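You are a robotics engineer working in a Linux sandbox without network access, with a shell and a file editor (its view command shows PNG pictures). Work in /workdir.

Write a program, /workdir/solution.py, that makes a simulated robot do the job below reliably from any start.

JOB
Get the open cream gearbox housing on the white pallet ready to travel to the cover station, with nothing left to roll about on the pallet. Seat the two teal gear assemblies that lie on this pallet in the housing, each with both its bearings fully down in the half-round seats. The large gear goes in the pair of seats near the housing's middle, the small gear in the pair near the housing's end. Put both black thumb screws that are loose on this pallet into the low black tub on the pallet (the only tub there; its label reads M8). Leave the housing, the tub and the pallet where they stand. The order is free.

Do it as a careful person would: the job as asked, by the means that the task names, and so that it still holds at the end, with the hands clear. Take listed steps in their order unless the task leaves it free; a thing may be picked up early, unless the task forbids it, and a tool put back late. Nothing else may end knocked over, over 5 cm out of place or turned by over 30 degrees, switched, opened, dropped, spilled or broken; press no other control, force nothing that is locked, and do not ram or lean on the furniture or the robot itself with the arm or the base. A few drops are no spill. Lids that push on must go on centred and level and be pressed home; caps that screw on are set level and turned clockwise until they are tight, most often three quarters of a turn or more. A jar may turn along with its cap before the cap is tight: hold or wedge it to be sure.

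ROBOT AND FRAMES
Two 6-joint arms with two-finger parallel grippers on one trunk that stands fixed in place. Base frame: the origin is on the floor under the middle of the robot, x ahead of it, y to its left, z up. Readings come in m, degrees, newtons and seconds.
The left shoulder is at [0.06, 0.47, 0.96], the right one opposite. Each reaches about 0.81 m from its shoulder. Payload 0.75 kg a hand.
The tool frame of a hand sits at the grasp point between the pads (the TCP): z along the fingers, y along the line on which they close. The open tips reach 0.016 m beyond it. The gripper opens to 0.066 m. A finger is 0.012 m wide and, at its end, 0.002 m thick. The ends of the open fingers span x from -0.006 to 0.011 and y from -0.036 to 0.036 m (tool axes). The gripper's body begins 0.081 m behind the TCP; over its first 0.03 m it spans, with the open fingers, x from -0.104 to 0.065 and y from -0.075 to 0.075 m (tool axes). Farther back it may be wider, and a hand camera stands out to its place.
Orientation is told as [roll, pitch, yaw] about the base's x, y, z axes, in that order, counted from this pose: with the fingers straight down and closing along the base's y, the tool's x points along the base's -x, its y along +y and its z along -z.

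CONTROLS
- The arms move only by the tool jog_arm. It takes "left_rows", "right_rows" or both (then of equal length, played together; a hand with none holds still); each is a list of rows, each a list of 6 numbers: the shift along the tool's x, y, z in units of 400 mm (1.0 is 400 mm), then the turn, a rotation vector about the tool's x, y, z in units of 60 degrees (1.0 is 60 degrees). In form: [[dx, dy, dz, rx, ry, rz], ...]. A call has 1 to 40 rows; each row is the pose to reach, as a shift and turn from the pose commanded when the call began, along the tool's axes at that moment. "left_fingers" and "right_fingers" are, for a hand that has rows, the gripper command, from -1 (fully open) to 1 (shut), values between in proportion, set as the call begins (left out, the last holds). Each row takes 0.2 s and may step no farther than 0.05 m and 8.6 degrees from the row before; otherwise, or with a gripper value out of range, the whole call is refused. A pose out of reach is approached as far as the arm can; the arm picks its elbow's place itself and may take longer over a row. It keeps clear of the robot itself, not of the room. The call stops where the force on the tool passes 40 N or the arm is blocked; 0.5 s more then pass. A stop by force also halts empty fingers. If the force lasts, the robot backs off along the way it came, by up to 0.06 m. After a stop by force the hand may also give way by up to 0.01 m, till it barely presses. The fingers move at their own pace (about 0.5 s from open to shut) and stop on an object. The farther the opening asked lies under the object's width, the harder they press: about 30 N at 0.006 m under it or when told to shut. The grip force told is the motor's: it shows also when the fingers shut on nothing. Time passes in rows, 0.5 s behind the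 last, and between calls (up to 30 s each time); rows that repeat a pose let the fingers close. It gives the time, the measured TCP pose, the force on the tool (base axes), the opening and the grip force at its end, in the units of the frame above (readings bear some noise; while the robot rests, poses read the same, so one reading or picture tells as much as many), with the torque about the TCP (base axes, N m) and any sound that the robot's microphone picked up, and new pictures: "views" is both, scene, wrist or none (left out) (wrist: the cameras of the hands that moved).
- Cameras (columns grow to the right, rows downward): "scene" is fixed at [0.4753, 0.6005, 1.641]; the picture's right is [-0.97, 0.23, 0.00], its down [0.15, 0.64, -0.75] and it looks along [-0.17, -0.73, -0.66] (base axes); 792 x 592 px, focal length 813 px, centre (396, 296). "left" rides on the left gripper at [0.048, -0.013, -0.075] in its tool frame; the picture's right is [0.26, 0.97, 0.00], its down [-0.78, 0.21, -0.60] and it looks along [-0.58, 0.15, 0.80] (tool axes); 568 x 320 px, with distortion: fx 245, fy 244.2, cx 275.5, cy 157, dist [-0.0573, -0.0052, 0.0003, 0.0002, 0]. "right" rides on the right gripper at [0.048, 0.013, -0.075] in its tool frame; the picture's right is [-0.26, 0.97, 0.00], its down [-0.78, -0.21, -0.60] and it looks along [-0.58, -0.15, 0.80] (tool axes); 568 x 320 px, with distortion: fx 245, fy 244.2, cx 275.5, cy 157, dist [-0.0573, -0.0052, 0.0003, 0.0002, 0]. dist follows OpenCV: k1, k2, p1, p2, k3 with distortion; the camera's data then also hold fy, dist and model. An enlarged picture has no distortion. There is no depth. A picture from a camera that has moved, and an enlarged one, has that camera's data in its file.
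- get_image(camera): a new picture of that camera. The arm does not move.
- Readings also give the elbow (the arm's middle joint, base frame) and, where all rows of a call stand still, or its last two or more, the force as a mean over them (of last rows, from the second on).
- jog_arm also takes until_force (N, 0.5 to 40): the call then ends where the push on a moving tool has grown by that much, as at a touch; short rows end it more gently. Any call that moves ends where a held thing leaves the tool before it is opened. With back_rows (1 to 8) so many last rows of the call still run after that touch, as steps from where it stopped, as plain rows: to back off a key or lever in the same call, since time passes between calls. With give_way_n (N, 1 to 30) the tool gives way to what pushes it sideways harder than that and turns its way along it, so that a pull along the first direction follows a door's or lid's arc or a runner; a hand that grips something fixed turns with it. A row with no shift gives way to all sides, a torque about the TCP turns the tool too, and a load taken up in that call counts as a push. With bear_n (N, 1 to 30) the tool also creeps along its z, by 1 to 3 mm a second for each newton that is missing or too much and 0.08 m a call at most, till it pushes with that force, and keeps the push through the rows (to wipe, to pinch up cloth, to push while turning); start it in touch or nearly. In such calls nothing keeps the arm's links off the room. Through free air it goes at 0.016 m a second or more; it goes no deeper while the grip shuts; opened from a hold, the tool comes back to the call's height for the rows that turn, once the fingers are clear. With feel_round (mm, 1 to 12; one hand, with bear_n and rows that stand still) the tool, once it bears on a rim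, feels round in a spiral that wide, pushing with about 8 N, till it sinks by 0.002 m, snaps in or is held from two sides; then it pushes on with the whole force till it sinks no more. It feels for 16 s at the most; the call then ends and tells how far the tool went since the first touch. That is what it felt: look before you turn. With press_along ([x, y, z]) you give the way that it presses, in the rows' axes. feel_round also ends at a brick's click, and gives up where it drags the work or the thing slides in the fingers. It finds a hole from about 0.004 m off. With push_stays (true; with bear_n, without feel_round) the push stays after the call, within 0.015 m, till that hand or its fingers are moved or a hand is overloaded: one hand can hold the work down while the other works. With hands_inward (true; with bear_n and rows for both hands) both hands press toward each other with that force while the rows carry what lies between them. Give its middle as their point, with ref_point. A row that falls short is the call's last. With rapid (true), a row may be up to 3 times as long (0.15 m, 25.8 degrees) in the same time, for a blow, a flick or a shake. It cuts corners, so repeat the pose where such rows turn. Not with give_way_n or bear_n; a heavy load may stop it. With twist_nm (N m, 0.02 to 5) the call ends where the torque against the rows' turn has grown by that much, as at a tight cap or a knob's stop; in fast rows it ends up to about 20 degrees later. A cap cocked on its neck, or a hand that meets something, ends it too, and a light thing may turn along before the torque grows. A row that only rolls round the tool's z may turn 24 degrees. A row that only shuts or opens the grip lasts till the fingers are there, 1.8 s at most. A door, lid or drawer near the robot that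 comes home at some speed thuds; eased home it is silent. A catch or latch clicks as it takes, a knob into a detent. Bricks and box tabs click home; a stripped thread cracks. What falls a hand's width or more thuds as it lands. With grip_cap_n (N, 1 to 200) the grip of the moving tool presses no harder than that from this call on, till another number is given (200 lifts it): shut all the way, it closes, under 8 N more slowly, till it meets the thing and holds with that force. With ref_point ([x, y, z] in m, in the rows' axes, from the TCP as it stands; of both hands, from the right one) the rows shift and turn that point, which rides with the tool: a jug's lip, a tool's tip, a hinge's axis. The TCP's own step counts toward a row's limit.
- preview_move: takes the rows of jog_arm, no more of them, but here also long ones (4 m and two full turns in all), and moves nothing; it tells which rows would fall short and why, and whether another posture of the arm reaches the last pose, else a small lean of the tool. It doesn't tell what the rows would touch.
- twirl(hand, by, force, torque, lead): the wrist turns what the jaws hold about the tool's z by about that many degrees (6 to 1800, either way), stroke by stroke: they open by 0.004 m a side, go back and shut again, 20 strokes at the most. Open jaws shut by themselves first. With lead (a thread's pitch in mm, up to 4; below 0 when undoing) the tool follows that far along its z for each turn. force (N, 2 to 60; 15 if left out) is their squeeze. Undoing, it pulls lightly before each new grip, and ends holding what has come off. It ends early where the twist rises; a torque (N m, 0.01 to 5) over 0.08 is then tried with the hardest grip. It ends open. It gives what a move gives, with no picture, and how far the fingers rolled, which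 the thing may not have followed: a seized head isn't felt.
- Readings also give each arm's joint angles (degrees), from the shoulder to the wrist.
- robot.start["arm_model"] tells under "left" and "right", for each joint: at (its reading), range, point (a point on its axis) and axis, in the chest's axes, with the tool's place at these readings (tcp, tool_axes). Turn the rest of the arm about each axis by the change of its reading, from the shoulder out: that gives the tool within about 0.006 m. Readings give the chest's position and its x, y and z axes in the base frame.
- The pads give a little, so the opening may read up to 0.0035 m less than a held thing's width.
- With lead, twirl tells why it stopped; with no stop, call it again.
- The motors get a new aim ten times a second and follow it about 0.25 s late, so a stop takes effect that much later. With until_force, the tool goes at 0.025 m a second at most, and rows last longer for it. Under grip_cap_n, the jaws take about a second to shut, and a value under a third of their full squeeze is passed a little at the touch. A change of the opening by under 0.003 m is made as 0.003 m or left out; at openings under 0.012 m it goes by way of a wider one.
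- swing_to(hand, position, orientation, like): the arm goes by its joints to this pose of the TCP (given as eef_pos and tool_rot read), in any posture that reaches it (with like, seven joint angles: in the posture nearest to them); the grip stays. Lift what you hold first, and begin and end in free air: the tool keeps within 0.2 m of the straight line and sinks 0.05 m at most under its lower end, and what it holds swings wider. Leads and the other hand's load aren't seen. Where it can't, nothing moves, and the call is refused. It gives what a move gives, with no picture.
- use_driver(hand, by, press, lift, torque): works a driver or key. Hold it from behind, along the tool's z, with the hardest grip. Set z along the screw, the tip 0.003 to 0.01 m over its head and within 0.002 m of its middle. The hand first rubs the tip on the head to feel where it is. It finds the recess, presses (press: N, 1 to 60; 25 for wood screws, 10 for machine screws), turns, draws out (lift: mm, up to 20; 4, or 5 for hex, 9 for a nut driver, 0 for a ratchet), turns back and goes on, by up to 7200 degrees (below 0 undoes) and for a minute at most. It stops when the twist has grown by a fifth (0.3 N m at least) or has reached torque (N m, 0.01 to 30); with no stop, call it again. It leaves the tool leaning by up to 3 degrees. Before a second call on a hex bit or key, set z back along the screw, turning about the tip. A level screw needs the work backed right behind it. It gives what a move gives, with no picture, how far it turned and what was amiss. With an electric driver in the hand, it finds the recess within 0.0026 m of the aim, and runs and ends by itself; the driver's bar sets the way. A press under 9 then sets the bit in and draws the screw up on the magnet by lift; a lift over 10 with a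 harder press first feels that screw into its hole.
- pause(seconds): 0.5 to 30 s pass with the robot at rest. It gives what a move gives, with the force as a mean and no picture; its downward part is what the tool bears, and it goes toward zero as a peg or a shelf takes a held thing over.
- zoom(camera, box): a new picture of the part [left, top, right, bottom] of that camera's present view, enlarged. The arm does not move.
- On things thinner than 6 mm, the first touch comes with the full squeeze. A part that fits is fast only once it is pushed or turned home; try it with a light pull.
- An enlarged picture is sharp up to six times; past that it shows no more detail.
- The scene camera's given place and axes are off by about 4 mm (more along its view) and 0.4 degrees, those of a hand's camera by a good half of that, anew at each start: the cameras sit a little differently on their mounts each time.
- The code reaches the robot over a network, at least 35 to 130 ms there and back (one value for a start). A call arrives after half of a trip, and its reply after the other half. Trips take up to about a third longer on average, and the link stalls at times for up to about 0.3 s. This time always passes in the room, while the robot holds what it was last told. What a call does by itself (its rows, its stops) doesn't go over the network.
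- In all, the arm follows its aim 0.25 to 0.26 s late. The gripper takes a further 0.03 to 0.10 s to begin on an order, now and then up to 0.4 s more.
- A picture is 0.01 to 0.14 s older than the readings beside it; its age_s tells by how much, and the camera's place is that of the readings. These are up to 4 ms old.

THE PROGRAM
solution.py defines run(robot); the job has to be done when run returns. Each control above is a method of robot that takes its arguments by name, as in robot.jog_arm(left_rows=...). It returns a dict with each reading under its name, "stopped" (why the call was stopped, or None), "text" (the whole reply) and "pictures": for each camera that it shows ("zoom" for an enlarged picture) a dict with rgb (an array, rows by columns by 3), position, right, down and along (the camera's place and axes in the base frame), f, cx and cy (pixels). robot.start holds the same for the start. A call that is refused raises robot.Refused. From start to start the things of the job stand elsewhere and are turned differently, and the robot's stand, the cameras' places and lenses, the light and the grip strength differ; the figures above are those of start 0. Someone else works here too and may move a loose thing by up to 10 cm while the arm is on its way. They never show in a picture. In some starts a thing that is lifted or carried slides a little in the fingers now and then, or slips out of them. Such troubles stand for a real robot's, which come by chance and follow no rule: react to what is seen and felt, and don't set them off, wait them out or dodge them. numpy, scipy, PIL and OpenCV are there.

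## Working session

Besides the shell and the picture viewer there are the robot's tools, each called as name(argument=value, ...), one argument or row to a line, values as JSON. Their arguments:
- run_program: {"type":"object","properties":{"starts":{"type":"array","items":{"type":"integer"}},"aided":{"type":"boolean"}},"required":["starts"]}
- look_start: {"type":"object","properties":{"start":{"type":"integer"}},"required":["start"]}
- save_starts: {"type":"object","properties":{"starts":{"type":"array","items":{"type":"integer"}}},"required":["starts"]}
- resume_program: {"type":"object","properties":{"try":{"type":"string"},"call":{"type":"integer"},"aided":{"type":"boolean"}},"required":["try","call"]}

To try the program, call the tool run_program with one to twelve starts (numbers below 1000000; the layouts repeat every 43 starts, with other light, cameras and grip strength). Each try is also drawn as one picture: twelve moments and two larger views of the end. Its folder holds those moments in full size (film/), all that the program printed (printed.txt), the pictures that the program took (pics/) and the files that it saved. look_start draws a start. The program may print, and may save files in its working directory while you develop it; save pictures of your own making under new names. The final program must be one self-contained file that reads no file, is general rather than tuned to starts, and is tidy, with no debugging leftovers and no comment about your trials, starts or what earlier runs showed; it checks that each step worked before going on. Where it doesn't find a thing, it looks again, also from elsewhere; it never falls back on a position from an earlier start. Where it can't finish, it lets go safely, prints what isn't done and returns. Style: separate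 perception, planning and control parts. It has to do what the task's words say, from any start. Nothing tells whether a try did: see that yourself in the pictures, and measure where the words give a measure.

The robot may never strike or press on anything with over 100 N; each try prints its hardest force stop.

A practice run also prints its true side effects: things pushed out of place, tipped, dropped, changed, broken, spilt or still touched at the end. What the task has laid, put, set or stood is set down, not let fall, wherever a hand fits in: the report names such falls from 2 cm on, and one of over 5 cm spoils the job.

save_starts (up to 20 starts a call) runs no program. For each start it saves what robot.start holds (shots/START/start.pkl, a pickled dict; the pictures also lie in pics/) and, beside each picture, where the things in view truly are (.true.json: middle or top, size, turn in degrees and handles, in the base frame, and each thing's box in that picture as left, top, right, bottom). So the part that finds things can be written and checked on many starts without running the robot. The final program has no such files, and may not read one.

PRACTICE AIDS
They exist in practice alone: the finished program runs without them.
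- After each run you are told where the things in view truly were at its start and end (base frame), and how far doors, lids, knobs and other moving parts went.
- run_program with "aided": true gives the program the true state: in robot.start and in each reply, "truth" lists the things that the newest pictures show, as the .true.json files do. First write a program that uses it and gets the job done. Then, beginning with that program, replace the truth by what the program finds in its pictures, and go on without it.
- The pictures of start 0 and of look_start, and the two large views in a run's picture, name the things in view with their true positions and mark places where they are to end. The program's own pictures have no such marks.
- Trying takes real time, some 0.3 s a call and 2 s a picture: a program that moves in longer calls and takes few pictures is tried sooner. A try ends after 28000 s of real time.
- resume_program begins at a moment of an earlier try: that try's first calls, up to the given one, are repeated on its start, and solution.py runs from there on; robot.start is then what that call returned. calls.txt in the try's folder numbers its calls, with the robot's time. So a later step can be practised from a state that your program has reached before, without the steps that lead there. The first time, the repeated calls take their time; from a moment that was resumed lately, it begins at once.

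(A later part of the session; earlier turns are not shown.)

run_program(
  starts=[45,46,55,58,67,64,71,72],
)

```text
start 45: the program ran to its end; ended at 537 s after 240 calls; force stops 15, the hardest at 40 N; side effects: thumb screw was let fall 2 cm into its place; picture: runs/027_start45/film.png
truly, at the start (base frame, m): small gear assembly middle [0.523, 0.127, 0.944], turned 180.0 degrees; near housing's input seat top [0.495, -0.093, 0.974], turned 180.0 degrees; large gear assembly middle [0.673, 0.102, 0.966], turned 180.0 degrees; near housing's output seat top [0.495, -0.027, 0.974], turned 180.0 degrees; thumb screw middle [0.427, 0.107, 0.937], turned 134.0 degrees; parts tub middle [0.677, -0.064, 0.946], turned 100.0 degrees; thumb screw middle [0.392, -0.149, 0.937], turned 13.0 degrees; gearbox housing middle [0.495, -0.041, 0.959], turned 180.0 degrees; track roller middle [0.41, 0.154, 0.88], turned to 0.0 degrees (shut 0.0, open 360.0); track roller middle [0.41, -0.165, 0.88], turned to 0.0 degrees (shut 0.0, open 360.0); track roller middle [0.41, 0.199, 0.88], turned to 0.0 degrees (shut 0.0, open 360.0); track roller middle [0.41, -0.21, 0.88], turned to 0.0 degrees (shut 0.0, open 360.0); input shaft middle [0.527, 0.127, 0.944], turned to -0.0 degrees (shut 0.0, open 360.0); track roller middle [0.41, 0.245, 0.88], turned to 0.0 degrees (shut 0.0, open 360.0); track roller middle [0.41, -0.256, 0.88], turned to 0.0 degrees (shut 0.0, open 360.0); track roller middle [0.41, -0.301, 0.88], turned to 0.0 degrees (shut 0.0, open 360.0)
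truly, at the end (base frame, m): small gear assembly middle [0.491, -0.095, 0.998], turned 0.0 degrees; near housing's input seat top [0.491, -0.096, 0.974], turned 180.0 degrees; large gear assembly middle [0.491, -0.029, 0.998], turned 180.0 degrees; near housing's output seat top [0.491, -0.03, 0.974], turned 180.0 degrees; thumb screw middle [0.688, -0.068, 0.931], turned 141.0 degrees; parts tub middle [0.677, -0.066, 0.946], turned 100.0 degrees; thumb screw middle [0.661, -0.123, 0.931], turned 177.0 degrees; track roller middle [0.41, -0.574, 0.88], turned to -0.0 degrees (shut 0.0, open 360.0); track roller middle [0.41, -0.529, 0.88], turned to 0.0 degrees (shut 0.0, open 360.0); track roller middle [0.41, -0.483, 0.88], turned to 0.0 degrees (shut 0.0, open 360.0); gearbox cover middle [0.514, -0.719, 1.029], turned 180.0 degrees; track roller middle [0.41, -0.438, 0.88], turned to 0.0 degrees (shut 0.0, open 360.0); gearbox housing middle [0.514, -0.719, 0.959], turned 180.0 degrees; track roller middle [0.41, -0.392, 0.88], turned to 0.0 degrees (shut 0.0, open 360.0); track roller middle [0.41, -0.347, 0.88], turned to 0.0 degrees (shut 0.0, open 360.0); track roller middle [0.41, -0.301, 0.88], turned to 0.0 degrees (shut 0.0, open 360.0)
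truly, parts that move: track roller turns from 0 (shut) to 360 (open) degrees: 0 at the start, -9.6 to 0 on the way, -8 at the end; track roller turns from 0 (shut) to 360 (open) degrees: 0 at the start, 0 to 0 on the way, 0 at the end; track roller turns from 0 (shut) to 360 (open) degrees: 0 at the start, 0 to 0 on the way, 0 at the end; track roller turns from 0 (shut) to 360 (open) degrees: 0 at the start, 0 to 0 on the way, 0 at the end; input shaft turns from 0 (shut) to 360 (open) degrees: -0 at the start, -0 to 34.5 on the way, 0.6 at the end; track roller turns from 0 (shut) to 360 (open) degrees: 0 at the start, 0 to 0 on the way, 0 at the end; track roller turns from 0 (shut) to 360 (open) degrees: 0 at the start, 0 to 0 on the way, 0 at the end; track roller turns from 0 (shut) to 360 (open) degrees: 0 at the start, 0 to 0 on the way, 0 at the end
Setback: the thumb screw is not where it was.
Setback: the left hand was stopped on its way.
Both gears are seated, and both screws are in the tub.

start 46: the program ran to its end; ended at 459 s after 206 calls; force stops 0; side effects: thumb screw was let fall 3 cm into its place; picture: runs/027_start46/film.png
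truly, at the start (base frame, m): small gear assembly middle [0.473, 0.177, 0.944], turned 180.0 degrees; near housing's input seat top [0.499, -0.068, 0.974], turned -177.0 degrees; large gear assembly middle [0.623, 0.152, 0.966], turned 180.0 degrees; near housing's output seat top [0.496, -0.002, 0.974], turned -177.0 degrees; thumb screw middle [0.353, 0.105, 0.937], turned -111.0 degrees; parts tub middle [0.642, -0.042, 0.946], turned -94.0 degrees; thumb screw middle [0.35, -0.074, 0.937], turned 162.0 degrees; track roller middle [0.36, -0.115, 0.88], turned to 0.0 degrees (shut 0.0, open 360.0); track roller middle [0.36, -0.16, 0.88], turned to 0.0 degrees (shut 0.0, open 360.0); track roller middle [0.36, 0.204, 0.88], turned to 0.0 degrees (shut 0.0, open 360.0); gearbox housing middle [0.497, -0.016, 0.959], turned -177.0 degrees; input shaft middle [0.477, 0.177, 0.944], turned to -0.0 degrees (shut 0.0, open 360.0); track roller middle [0.36, -0.206, 0.88], turned to 0.0 degrees (shut 0.0, open 360.0); track roller middle [0.36, 0.249, 0.88], turned to 0.0 degrees (shut 0.0, open 360.0); track roller middle [0.36, -0.251, 0.88], turned to 0.0 degrees (shut 0.0, open 360.0); track roller middle [0.36, 0.295, 0.88], turned to 0.0 degrees (shut 0.0, open 360.0)
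truly, at the end (base frame, m): small gear assembly middle [0.491, -0.067, 0.998], turned 1.0 degrees; large gear assembly middle [0.492, -0.001, 0.998], turned -179.0 degrees; thumb screw middle [0.666, -0.059, 0.931], turned -65.0 degrees; parts tub middle [0.642, -0.042, 0.946], turned -94.0 degrees; thumb screw middle [0.609, -0.057, 0.933], turned 172.0 degrees; gearbox cover middle [0.464, -0.669, 1.029], turned 180.0 degrees; track roller middle [0.36, -0.524, 0.88], turned to -0.0 degrees (shut 0.0, open 360.0); track roller middle [0.36, -0.479, 0.88], turned to 0.0 degrees (shut 0.0, open 360.0); gearbox housing middle [0.464, -0.669, 0.959], turned 180.0 degrees; track roller middle [0.36, -0.433, 0.88], turned to 0.0 degrees (shut 0.0, open 360.0); track roller middle [0.36, -0.388, 0.88], turned to 0.0 degrees (shut 0.0, open 360.0); track roller middle [0.36, -0.342, 0.88], turned to 0.0 degrees (shut 0.0, open 360.0); workpiece pallet middle [0.523, -0.678, 0.907], turned 180.0 degrees; track roller middle [0.36, -0.297, 0.88], turned to 0.0 degrees (shut 0.0, open 360.0); track roller middle [0.36, 0.295, 0.88], turned to 0.0 degrees (shut 0.0, open 360.0); track roller middle [0.36, -0.251, 0.88], turned to 0.0 degrees (shut 0.0, open 360.0)
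truly, parts that move: track roller turns from 0 (shut) to 360 (open) degrees: 0 at the start, 0 to 0 on the way, 0 at the end; track roller turns from 0 (shut) to 360 (open) degrees: 0 at the start, 0 to 0 on the way, 0 at the end; track roller turns from 0 (shut) to 360 (open) degrees: 0 at the start, -0.3 to 2.5 on the way, -0.3 at the end; input shaft turns from 0 (shut) to 360 (open) degrees: -0 at the start, -17 to 31.2 on the way, -17 at the end; track roller turns from 0 (shut) to 360 (open) degrees: 0 at the start, 0 to 0 on the way, 0 at the end; track roller turns from 0 (shut) to 360 (open) degrees: 0 at the start, 0 to 0 on the way, 0 at the end; track roller turns from 0 (shut) to 360 (open) degrees: 0 at the start, 0 to 0 on the way, 0 at the end; track roller turns from 0 (shut) to 360 (open) degrees: 0 at the start, 0 to 0 on the way, 0 at the end
Setback: the thumb screw is not where it was.
Both gears are seated, and both screws are in the tub.

start 55: the program ran to its end; ended at 300 s after 147 calls; force stops 0; side effects: thumb screw was let fall 2 cm into its place; picture: runs/027_start55/film.png
truly, at the start (base frame, m): small gear assembly middle [0.423, 0.228, 0.944], turned 180.0 degrees; near housing's input seat top [0.407, -0.022, 0.974], turned -176.0 degrees; large gear assembly middle [0.573, 0.203, 0.966], turned 180.0 degrees; near housing's output seat top [0.403, 0.044, 0.974], turned -176.0 degrees; thumb screw middle [0.368, 0.172, 0.937], turned -67.0 degrees; parts tub middle [0.574, 0.004, 0.946], turned -114.0 degrees; thumb screw middle [0.292, 0.031, 0.937], turned 113.0 degrees; gearbox cover middle [0.414, -0.618, 1.029], turned -180.0 degrees; input shaft middle [0.427, 0.228, 0.944], turned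 to -0.0 degrees (shut 0.0, open 360.0); gearbox housing middle [0.414, -0.618, 0.959], turned 180.0 degrees; track roller middle [0.31, -0.474, 0.88], turned to -0.0 degrees (shut 0.0, open 360.0); track roller middle [0.31, -0.428, 0.88], turned to 0.0 degrees (shut 0.0, open 360.0); track roller middle [0.31, 0.254, 0.88], turned to 0.0 degrees (shut 0.0, open 360.0); gearbox housing middle [0.404, 0.03, 0.959], turned -176.0 degrees; track roller middle [0.31, -0.383, 0.88], turned to 0.0 degrees (shut 0.0, open 360.0); track roller middle [0.31, 0.3, 0.88], turned to 0.0 degrees (shut 0.0, open 360.0)
truly, at the end (base frame, m): small gear assembly middle [0.403, -0.023, 0.998], turned -177.0 degrees; near housing's input seat top [0.404, -0.023, 0.974], turned -177.0 degrees; large gear assembly middle [0.399, 0.043, 0.998], turned -177.0 degrees; near housing's output seat top [0.4, 0.043, 0.974], turned -177.0 degrees; thumb screw middle [0.577, 0.023, 0.931], turned 11.0 degrees; parts tub middle [0.574, 0.003, 0.946], turned -114.0 degrees; thumb screw middle [0.557, -0.028, 0.941], turned 153.0 degrees; gearbox cover middle [0.414, -0.618, 1.029], turned -180.0 degrees; gearbox housing middle [0.414, -0.618, 0.959], turned 180.0 degrees; track roller middle [0.31, -0.474, 0.88], turned to -0.0 degrees (shut 0.0, open 360.0); track roller middle [0.31, -0.428, 0.88], turned to 0.0 degrees (shut 0.0, open 360.0); track roller middle [0.31, -0.383, 0.88], turned to 0.0 degrees (shut 0.0, open 360.0); workpiece pallet middle [0.473, -0.628, 0.907], turned 180.0 degrees; track roller middle [0.31, 0.345, 0.88], turned to 0.0 degrees (shut 0.0, open 360.0); track roller middle [0.31, -0.337, 0.88], turned to 0.0 degrees (shut 0.0, open 360.0); track roller middle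 [0.31, 0.3, 0.88], turned to 0.0 degrees (shut 0.0, open 360.0)
truly, parts that move: input shaft turns from 0 (shut) to 360 (open) degrees: -0 at the start, -13.5 to 39.7 on the way, 39.7 at the end; track roller turns from 0 (shut) to 360 (open) degrees: -0 at the start, -0 to -0 on the way, -0 at the end; track roller turns from 0 (shut) to 360 (open) degrees: 0 at the start, 0 to 0 on the way, 0 at the end; track roller turns from 0 (shut) to 360 (open) degrees: 0 at the start, -3.3 to 0.2 on the way, -2.8 at the end; track roller turns from 0 (shut) to 360 (open) degrees: 0 at the start, 0 to 0 on the way, 0 at the end; track roller turns from 0 (shut) to 360 (open) degrees: 0 at the start, 0 to 0 on the way, 0 at the end; track roller turns from 0 (shut) to 360 (open) degrees: 0 at the start, 0 to 0 on the way, 0 at the end; track roller turns from 0 (shut) to 360 (open) degrees: 0 at the start, 0 to 0 on the way, 0 at the end
Both gears are seated, and both screws are in the tub.

start 58: the program ran to its end; ended at 572 s after 266 calls; force stops 0; side effects: thumb screw was let fall 2 cm into its place; picture: runs/027_start58/film.png
truly, at the start (base frame, m): small gear assembly middle [0.473, 0.278, 0.944], turned 180.0 degrees; near housing's input seat top [0.445, 0.057, 0.974], turned 180.0 degrees; large gear assembly middle [0.623, 0.253, 0.966], turned 180.0 degrees; near housing's output seat top [0.445, 0.123, 0.974], turned 180.0 degrees; thumb screw middle [0.35, 0.22, 0.937], turned -75.0 degrees; parts tub middle [0.647, 0.047, 0.946], turned -106.0 degrees; thumb screw middle [0.391, -0.022, 0.937], turned 34.0 degrees; gearbox cover middle [0.464, -0.568, 1.029], turned -180.0 degrees; gearbox housing middle [0.464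, -0.568, 0.959], turned 180.0 degrees; track roller middle [0.36, -0.424, 0.88], turned to -0.0 degrees (shut 0.0, open 360.0); gearbox housing middle [0.445, 0.11, 0.959], turned 180.0 degrees; track roller middle [0.36, -0.378, 0.88], turned to 0.0 degrees (shut 0.0, open 360.0); input shaft middle [0.477, 0.278, 0.944], turned to -0.0 degrees (shut 0.0, open 360.0); track roller middle [0.36, 0.304, 0.88], turned to 0.0 degrees (shut 0.0, open 360.0); track roller middle [0.36, -0.333, 0.88], turned to 0.0 degrees (shut 0.0, open 360.0); track roller middle [0.36, 0.35, 0.88], turned to 0.0 degrees (shut 0.0, open 360.0)
truly, at the end (base frame, m): small gear assembly middle [0.444, 0.065, 0.998], turned -180.0 degrees; large gear assembly middle [0.444, 0.131, 0.998], turned 180.0 degrees; near housing's output seat top [0.444, 0.131, 0.974], turned -180.0 degrees; thumb screw middle [0.658, 0.105, 0.941], turned -1.0 degrees; parts tub middle [0.642, 0.057, 0.946], turned -105.0 degrees; thumb screw middle [0.635, 0.085, 0.941], turned 97.0 degrees; gearbox cover middle [0.464, -0.568, 1.029], turned -180.0 degrees; gearbox housing middle [0.464, -0.568, 0.959], turned 180.0 degrees; track roller middle [0.36, -0.424, 0.88], turned to -0.0 degrees (shut 0.0, open 360.0); track roller middle [0.36, -0.788, 0.88], turned to 0.0 degrees (shut 0.0, open 360.0); track roller middle [0.36, 0.395, 0.88], turned to 0.0 degrees (shut 0.0, open 360.0); track roller middle [0.36, -0.378, 0.88], turned to 0.0 degrees (shut 0.0, open 360.0); track roller middle [0.36, -0.833, 0.88], turned to 0.0 degrees (shut 0.0, open 360.0); workpiece pallet middle [0.523, -0.578, 0.907], turned 180.0 degrees; track roller middle [0.36, 0.35, 0.88], turned to 0.0 degrees (shut 0.0, open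 360.0); track roller middle [0.36, -0.333, 0.88], turned to 0.0 degrees (shut 0.0, open 360.0)
truly, parts that move: track roller turns from 0 (shut) to 360 (open) degrees: -0 at the start, -0 to -0 on the way, -0 at the end; track roller turns from 0 (shut) to 360 (open) degrees: 0 at the start, 0 to 0 on the way, 0 at the end; input shaft turns from 0 (shut) to 360 (open) degrees: -0 at the start, -4.8 to 72.9 on the way, 72.9 at the end; track roller turns from 0 (shut) to 360 (open) degrees: 0 at the start, 0 to 32.5 on the way, 31.6 at the end; track roller turns from 0 (shut) to 360 (open) degrees: 0 at the start, 0 to 0 on the way, 0 at the end; track roller turns from 0 (shut) to 360 (open) degrees: 0 at the start, 0 to 0 on the way, 0 at the end; track roller turns from 0 (shut) to 360 (open) degrees: 0 at the start, 0 to 0 on the way, 0 at the end; track roller turns from 0 (shut) to 360 (open) degrees: 0 at the start, 0 to 0 on the way, 0 at the end
Setback: the thumb screw is not where it was.
Setback: the thumb screw did not get down into the tub.
Both gears are seated, and both screws are in the tub.

start 67: the program ran to its end; ended at 372 s after 175 calls; force stops 0; side effects: none; picture: runs/027_start67/film.png
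truly, at the start (base frame, m): small gear assembly middle [0.423, 0.127, 0.944], turned 180.0 degrees; near housing's input seat top [0.395, -0.093, 0.974], turned 180.0 degrees; large gear assembly middle [0.573, 0.102, 0.966], turned 180.0 degrees; near housing's output seat top [0.395, -0.027, 0.974], turned 180.0 degrees; thumb screw middle [0.339, 0.108, 0.937], turned 109.0 degrees; parts tub middle [0.582, -0.053, 0.946], turned -55.0 degrees; thumb screw middle [0.296, -0.149, 0.937], turned 127.0 degrees; gearbox housing middle [0.395, -0.041, 0.959], turned 180.0 degrees; input shaft middle [0.427, 0.127, 0.944], turned to -0.0 degrees (shut 0.0, open 360.0); track roller middle [0.31, 0.154, 0.88], turned to 0.0 degrees (shut 0.0, open 360.0); track roller middle [0.31, -0.165, 0.88], turned to 0.0 degrees (shut 0.0, open 360.0); track roller middle [0.31, -0.21, 0.88], turned to 0.0 degrees (shut 0.0, open 360.0); track roller middle [0.31, 0.199, 0.88], turned to 0.0 degrees (shut 0.0, open 360.0); track roller middle [0.31, -0.256, 0.88], turned to 0.0 degrees (shut 0.0, open 360.0); track roller middle [0.31, 0.245, 0.88], turned to 0.0 degrees (shut 0.0, open 360.0); track roller middle [0.31, -0.301, 0.88], turned to 0.0 degrees (shut 0.0, open 360.0)
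truly, at the end (base frame, m): small gear assembly middle [0.396, -0.094, 0.998], turned 180.0 degrees; large gear assembly middle [0.396, -0.028, 0.998], turned 180.0 degrees; near housing's output seat top [0.396, -0.028, 0.974], turned 180.0 degrees; thumb screw middle [0.593, -0.021, 0.931], turned 150.0 degrees; parts tub middle [0.582, -0.055, 0.946], turned -55.0 degrees; thumb screw middle [0.575, -0.07, 0.941], turned 93.0 degrees; gearbox cover middle [0.414, -0.719, 1.029], turned 180.0 degrees; track roller middle [0.31, -0.574, 0.88], turned to -0.0 degrees (shut 0.0, open 360.0); track roller middle [0.31, -0.529, 0.88], turned to 0.0 degrees (shut 0.0, open 360.0); track roller middle [0.31, -0.483, 0.88], turned to 0.0 degrees (shut 0.0, open 360.0); gearbox housing middle [0.414, -0.719, 0.959], turned 180.0 degrees; track roller middle [0.31, -0.438, 0.88], turned to 0.0 degrees (shut 0.0, open 360.0); track roller middle [0.31, -0.392, 0.88], turned to 0.0 degrees (shut 0.0, open 360.0); track roller middle [0.31, -0.347, 0.88], turned to 0.0 degrees (shut 0.0, open 360.0); workpiece pallet middle [0.473, -0.728, 0.907], turned 180.0 degrees; track roller middle [0.31, -0.301, 0.88], turned to 0.0 degrees (shut 0.0, open 360.0)
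truly, parts that move: input shaft turns from 0 (shut) to 360 (open) degrees: -0 at the start, -13.2 to 42.9 on the way, 42.9 at the end; track roller turns from 0 (shut) to 360 (open) degrees: 0 at the start, -6.3 to 1.3 on the way, -5.4 at the end; track roller turns from 0 (shut) to 360 (open) degrees: 0 at the start, 0 to 0 on the way, 0 at the end; track roller turns from 0 (shut) to 360 (open) degrees: 0 at the start, 0 to 0 on the way, 0 at the end; track roller turns from 0 (shut) to 360 (open) degrees: 0 at the start, 0 to 0 on the way, 0 at the end; track roller turns from 0 (shut) to 360 (open) degrees: 0 at the start, 0 to 0 on the way, 0 at the end; track roller turns from 0 (shut) to 360 (open) degrees: 0 at the start, 0 to 0 on the way, 0 at the end; track roller turns from 0 (shut) to 360 (open) degrees: 0 at the start, 0 to 0 on the way, 0 at the end
Both gears are seated, and both screws are in the tub.

start 64: the program ran to its end; ended at 310 s after 149 calls; force stops 0; side effects: none; picture: runs/027_start64/film.png
truly, at the start (base frame, m): small gear assembly middle [0.473, 0.177, 0.944], turned 180.0 degrees; near housing's input seat top [0.445, -0.043, 0.974], turned 180.0 degrees; large gear assembly middle [0.623, 0.152, 0.966], turned 180.0 degrees; near housing's output seat top [0.445, 0.023, 0.974], turned 180.0 degrees; thumb screw middle [0.386, 0.197, 0.937], turned 106.0 degrees; parts tub middle [0.612, 0.03, 0.946], turned -152.0 degrees; thumb screw middle [0.379, -0.122, 0.937], turned -16.0 degrees; gearbox housing middle [0.445, 0.009, 0.959], turned 180.0 degrees; input shaft middle [0.477, 0.177, 0.944], turned to -0.0 degrees (shut 0.0, open 360.0); track roller middle [0.36, 0.204, 0.88], turned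 to 0.0 degrees (shut 0.0, open 360.0); track roller middle [0.36, 0.249, 0.88], turned to 0.0 degrees (shut 0.0, open 360.0); track roller middle [0.36, -0.115, 0.88], turned to 0.0 degrees (shut 0.0, open 360.0); track roller middle [0.36, -0.16, 0.88], turned to 0.0 degrees (shut 0.0, open 360.0); track roller middle [0.36, 0.295, 0.88], turned to 0.0 degrees (shut 0.0, open 360.0); track roller middle [0.36, -0.206, 0.88], turned to 0.0 degrees (shut 0.0, open 360.0); track roller middle [0.36, -0.251, 0.88], turned to 0.0 degrees (shut 0.0, open 360.0)
truly, at the end (base frame, m): small gear assembly middle [0.443, -0.042, 0.998], turned -180.0 degrees; near housing's input seat top [0.442, -0.042, 0.974], turned -180.0 degrees; large gear assembly middle [0.442, 0.024, 0.998], turned -180.0 degrees; thumb screw middle [0.609, 0.02, 0.931], turned 48.0 degrees; parts tub middle [0.612, 0.029, 0.946], turned -152.0 degrees; thumb screw middle [0.584, -0.001, 0.931], turned -34.0 degrees; gearbox cover middle [0.464, -0.669, 1.029], turned 180.0 degrees; track roller middle [0.36, -0.524, 0.88], turned to -0.0 degrees (shut 0.0, open 360.0); track roller middle [0.36, -0.479, 0.88], turned to 0.0 degrees (shut 0.0, open 360.0); gearbox housing middle [0.464, -0.669, 0.959], turned 180.0 degrees; track roller middle [0.36, -0.433, 0.88], turned to 0.0 degrees (shut 0.0, open 360.0); track roller middle [0.36, -0.388, 0.88], turned to 0.0 degrees (shut 0.0, open 360.0); track roller middle [0.36, -0.342, 0.88], turned to 0.0 degrees (shut 0.0, open 360.0); workpiece pallet middle [0.523, -0.678, 0.907], turned 180.0 degrees; track roller middle [0.36, 0.295, 0.88], turned to 0.0 degrees (shut 0.0, open 360.0); track roller middle [0.36, -0.297, 0.88], turned to 0.0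 degrees (shut 0.0, open 360.0)
truly, parts that move: input shaft turns from 0 (shut) to 360 (open) degrees: -0 at the start, -3.2 to 46.4 on the way, 46.4 at the end; track roller turns from 0 (shut) to 360 (open) degrees: 0 at the start, -5.4 to 1.2 on the way, -1.9 at the end; track roller turns from 0 (shut) to 360 (open) degrees: 0 at the start, 0 to 0 on the way, 0 at the end; track roller turns from 0 (shut) to 360 (open) degrees: 0 at the start, 0 to 0 on the way, 0 at the end; track roller turns from 0 (shut) to 360 (open) degrees: 0 at the start, 0 to 0 on the way, 0 at the end; track roller turns from 0 (shut) to 360 (open) degrees: 0 at the start, 0 to 0 on the way, 0 at the end; track roller turns from 0 (shut) to 360 (open) degrees: 0 at the start, 0 to 0 on the way, 0 at the end; track roller turns from 0 (shut) to 360 (open) degrees: 0 at the start, 0 to 0 on the way, 0 at the end
Both gears are seated, and both screws are in the tub.

start 71: the program ran to its end; ended at 431 s after 211 calls; force stops 0; side effects: thumb screw was let fall 3 cm into its place; thumb screw was let fall 2 cm into its place; picture: runs/027_start71/film.png
truly, at the start (base frame, m): small gear assembly middle [0.473, 0.177, 0.944], turned 180.0 degrees; near housing's input seat top [0.445, -0.043, 0.974], turned 180.0 degrees; large gear assembly middle [0.623, 0.152, 0.966], turned 180.0 degrees; near housing's output seat top [0.445, 0.023, 0.974], turned 180.0 degrees; thumb screw middle [0.37, 0.187, 0.937], turned 161.0 degrees; parts tub middle [0.616, -0.003, 0.946], turned -152.0 degrees; thumb screw middle [0.356, -0.087, 0.937], turned 7.0 degrees; gearbox housing middle [0.445, 0.009, 0.959], turned 180.0 degrees; input shaft middle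 [0.477, 0.177, 0.944], turned to -0.0 degrees (shut 0.0, open 360.0); track roller middle [0.36, 0.204, 0.88], turned to 0.0 degrees (shut 0.0, open 360.0); track roller middle [0.36, -0.115, 0.88], turned to 0.0 degrees (shut 0.0, open 360.0); track roller middle [0.36, 0.249, 0.88], turned to 0.0 degrees (shut 0.0, open 360.0); track roller middle [0.36, -0.16, 0.88], turned to 0.0 degrees (shut 0.0, open 360.0); track roller middle [0.36, 0.295, 0.88], turned to 0.0 degrees (shut 0.0, open 360.0); track roller middle [0.36, -0.206, 0.88], turned to 0.0 degrees (shut 0.0, open 360.0); track roller middle [0.36, -0.251, 0.88], turned to 0.0 degrees (shut 0.0, open 360.0)
truly, at the end (base frame, m): small gear assembly middle [0.445, -0.049, 0.998], turned -180.0 degrees; near housing's input seat top [0.444, -0.049, 0.974], turned -180.0 degrees; large gear assembly middle [0.444, 0.017, 0.998], turned -180.0 degrees; near housing's output seat top [0.444, 0.017, 0.974], turned -180.0 degrees; thumb screw middle [0.586, 0.007, 0.933], turned -47.0 degrees; parts tub middle [0.616, -0.01, 0.946], turned -152.0 degrees; thumb screw middle [0.616, -0.029, 0.931], turned -41.0 degrees; gearbox cover middle [0.464, -0.669, 1.029], turned 180.0 degrees; track roller middle [0.36, -0.524, 0.88], turned to -0.0 degrees (shut 0.0, open 360.0); track roller middle [0.36, -0.479, 0.88], turned to 0.0 degrees (shut 0.0, open 360.0); gearbox housing middle [0.464, -0.669, 0.959], turned 180.0 degrees; track roller middle [0.36, -0.433, 0.88], turned to 0.0 degrees (shut 0.0, open 360.0); track roller middle [0.36, -0.388, 0.88], turned to 0.0 degrees (shut 0.0, open 360.0); track roller middle [0.36, -0.342, 0.88], turned to 0.0 degrees (shut 0.0, open 360.0); workpiece pallet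 middle [0.523, -0.678, 0.907], turned 180.0 degrees; track roller middle [0.36, -0.297, 0.88], turned to 0.0 degrees (shut 0.0, open 360.0)
truly, parts that move: input shaft turns from 0 (shut) to 360 (open) degrees: -0 at the start, -0 to 76.2 on the way, 76.2 at the end; track roller turns from 0 (shut) to 360 (open) degrees: 0 at the start, -37.8 to 2.3 on the way, -28.6 at the end; track roller turns from 0 (shut) to 360 (open) degrees: 0 at the start, 0 to 0 on the way, 0 at the end; track roller turns from 0 (shut) to 360 (open) degrees: 0 at the start, 0 to 0 on the way, 0 at the end; track roller turns from 0 (shut) to 360 (open) degrees: 0 at the start, 0 to 0 on the way, 0 at the end; track roller turns from 0 (shut) to 360 (open) degrees: 0 at the start, 0 to 0 on the way, 0 at the end; track roller turns from 0 (shut) to 360 (open) degrees: 0 at the start, 0 to 0 on the way, 0 at the end; track roller turns from 0 (shut) to 360 (open) degrees: 0 at the start, 0 to 0 on the way, 0 at the end
Both gears are seated, and both screws are in the tub.

start 72: the program ran to its end; ended at 324 s after 155 calls; force stops 0; side effects: none; picture: runs/027_start72/film.png
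truly, at the start (base frame, m): small gear assembly middle [0.423, 0.178, 0.944], turned 180.0 degrees; near housing's input seat top [0.395, -0.043, 0.974], turned 180.0 degrees; large gear assembly middle [0.573, 0.153, 0.966], turned 180.0 degrees; near housing's output seat top [0.395, 0.023, 0.974], turned 180.0 degrees; thumb screw middle [0.298, 0.071, 0.937], turned -93.0 degrees; parts tub middle [0.58, 0.034, 0.946], turned -16.0 degrees; thumb screw middle [0.298, -0.032, 0.937], turned 122.0 degrees; gearbox cover middle [0.414, -0.668, 1.029], turned -180.0 degrees; gearbox housing middle [0.395, 0.01, 0.959], turned 180.0 degrees; input shaft middle [0.427, 0.178, 0.944], turned to -0.0 degrees (shut 0.0, open 360.0); track roller middle [0.31, -0.478, 0.88], turned to 0.0 degrees (shut 0.0, open 360.0); track roller middle [0.31, -0.433, 0.88], turned to 0.0 degrees (shut 0.0, open 360.0); track roller middle [0.31, -0.524, 0.88], turned to -0.0 degrees (shut 0.0, open 360.0); track roller middle [0.31, 0.204, 0.88], turned to 0.0 degrees (shut 0.0, open 360.0); track roller middle [0.31, -0.387, 0.88], turned to 0.0 degrees (shut 0.0, open 360.0); gearbox housing middle [0.414, -0.668, 0.959], turned 180.0 degrees
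truly, at the end (base frame, m): small gear assembly middle [0.393, -0.044, 0.998], turned 180.0 degrees; large gear assembly middle [0.392, 0.023, 0.998], turned 180.0 degrees; thumb screw middle [0.634, 0.037, 0.933], turned 6.0 degrees; parts tub middle [0.58, 0.033, 0.946], turned -16.0 degrees; thumb screw middle [0.542, 0.046, 0.941], turned 3.0 degrees; gearbox cover middle [0.414, -0.668, 1.029], turned -180.0 degrees; gearbox housing middle [0.414, -0.668, 0.959], turned 180.0 degrees; track roller middle [0.31, -0.524, 0.88], turned to -0.0 degrees (shut 0.0, open 360.0); track roller middle [0.31, -0.478, 0.88], turned to 0.0 degrees (shut 0.0, open 360.0); track roller middle [0.31, -0.433, 0.88], turned to 0.0 degrees (shut 0.0, open 360.0); track roller middle [0.31, -0.387, 0.88], turned to 0.0 degrees (shut 0.0, open 360.0); workpiece pallet middle [0.473, -0.678, 0.907], turned 180.0 degrees; track roller middle [0.31, -0.342, 0.88], turned to 0.0 degrees (shut 0.0, open 360.0); track roller middle [0.31, -0.888, 0.88], turned to 0.0 degrees (shut 0.0, open 360.0); track roller middle [0.31, -0.296, 0.88], turned to 0.0 degrees (shut 0.0, open 360.0); track roller middle [0.31, 0.295, 0.88], turned to 0.0 degrees (shut 0.0, open 360.0)
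truly, parts that move: input shaft turns from 0 (shut) to 360 (open) degrees: -0 at the start, -14.7 to 28.5 on the way, 28.5 at the end; track roller turns from 0 (shut) to 360 (open) degrees: 0 at the start, 0 to 0 on the way, 0 at the end; track roller turns from 0 (shut) to 360 (open) degrees: 0 at the start, 0 to 0 on the way, 0 at the end; track roller turns from 0 (shut) to 360 (open) degrees: -0 at the start, -0 to -0 on the way, -0 at the end; track roller turns from 0 (shut) to 360 (open) degrees: 0 at the start, -4.7 to 0 on the way, -4.2 at the end; track roller turns from 0 (shut) to 360 (open) degrees: 0 at the start, 0 to 0 on the way, 0 at the end; track roller turns from 0 (shut) to 360 (open) degrees: 0 at the start, 0 to 0 on the way, 0 at the end; track roller turns from 0 (shut) to 360 (open) degrees: 0 at the start, 0 to 0 on the way, 0 at the end
Both gears are seated, and both screws are in the tub.
```

```bash
cd /workdir && ls runs | tail -12 && wc -l src/*.py && cat runs/027_start45/printed.txt | head -50
```

```text
026_start53
026_start59
026_start63
026_start70
027_start45
027_start46
027_start55
027_start58
027_start64
027_start67
027_start71
027_start72
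  119 src/a_geometry.py
  387 src/b_shapes.py
  541 src/c_perception.py
  413 src/d_planning.py
  236 src/e_control.py
  303 src/f_job.py
 1999 total
Setback: the thumb screw is not where it was.
Setback: the left hand was stopped on its way.
Both gears are seated, and both screws are in the tub.
```

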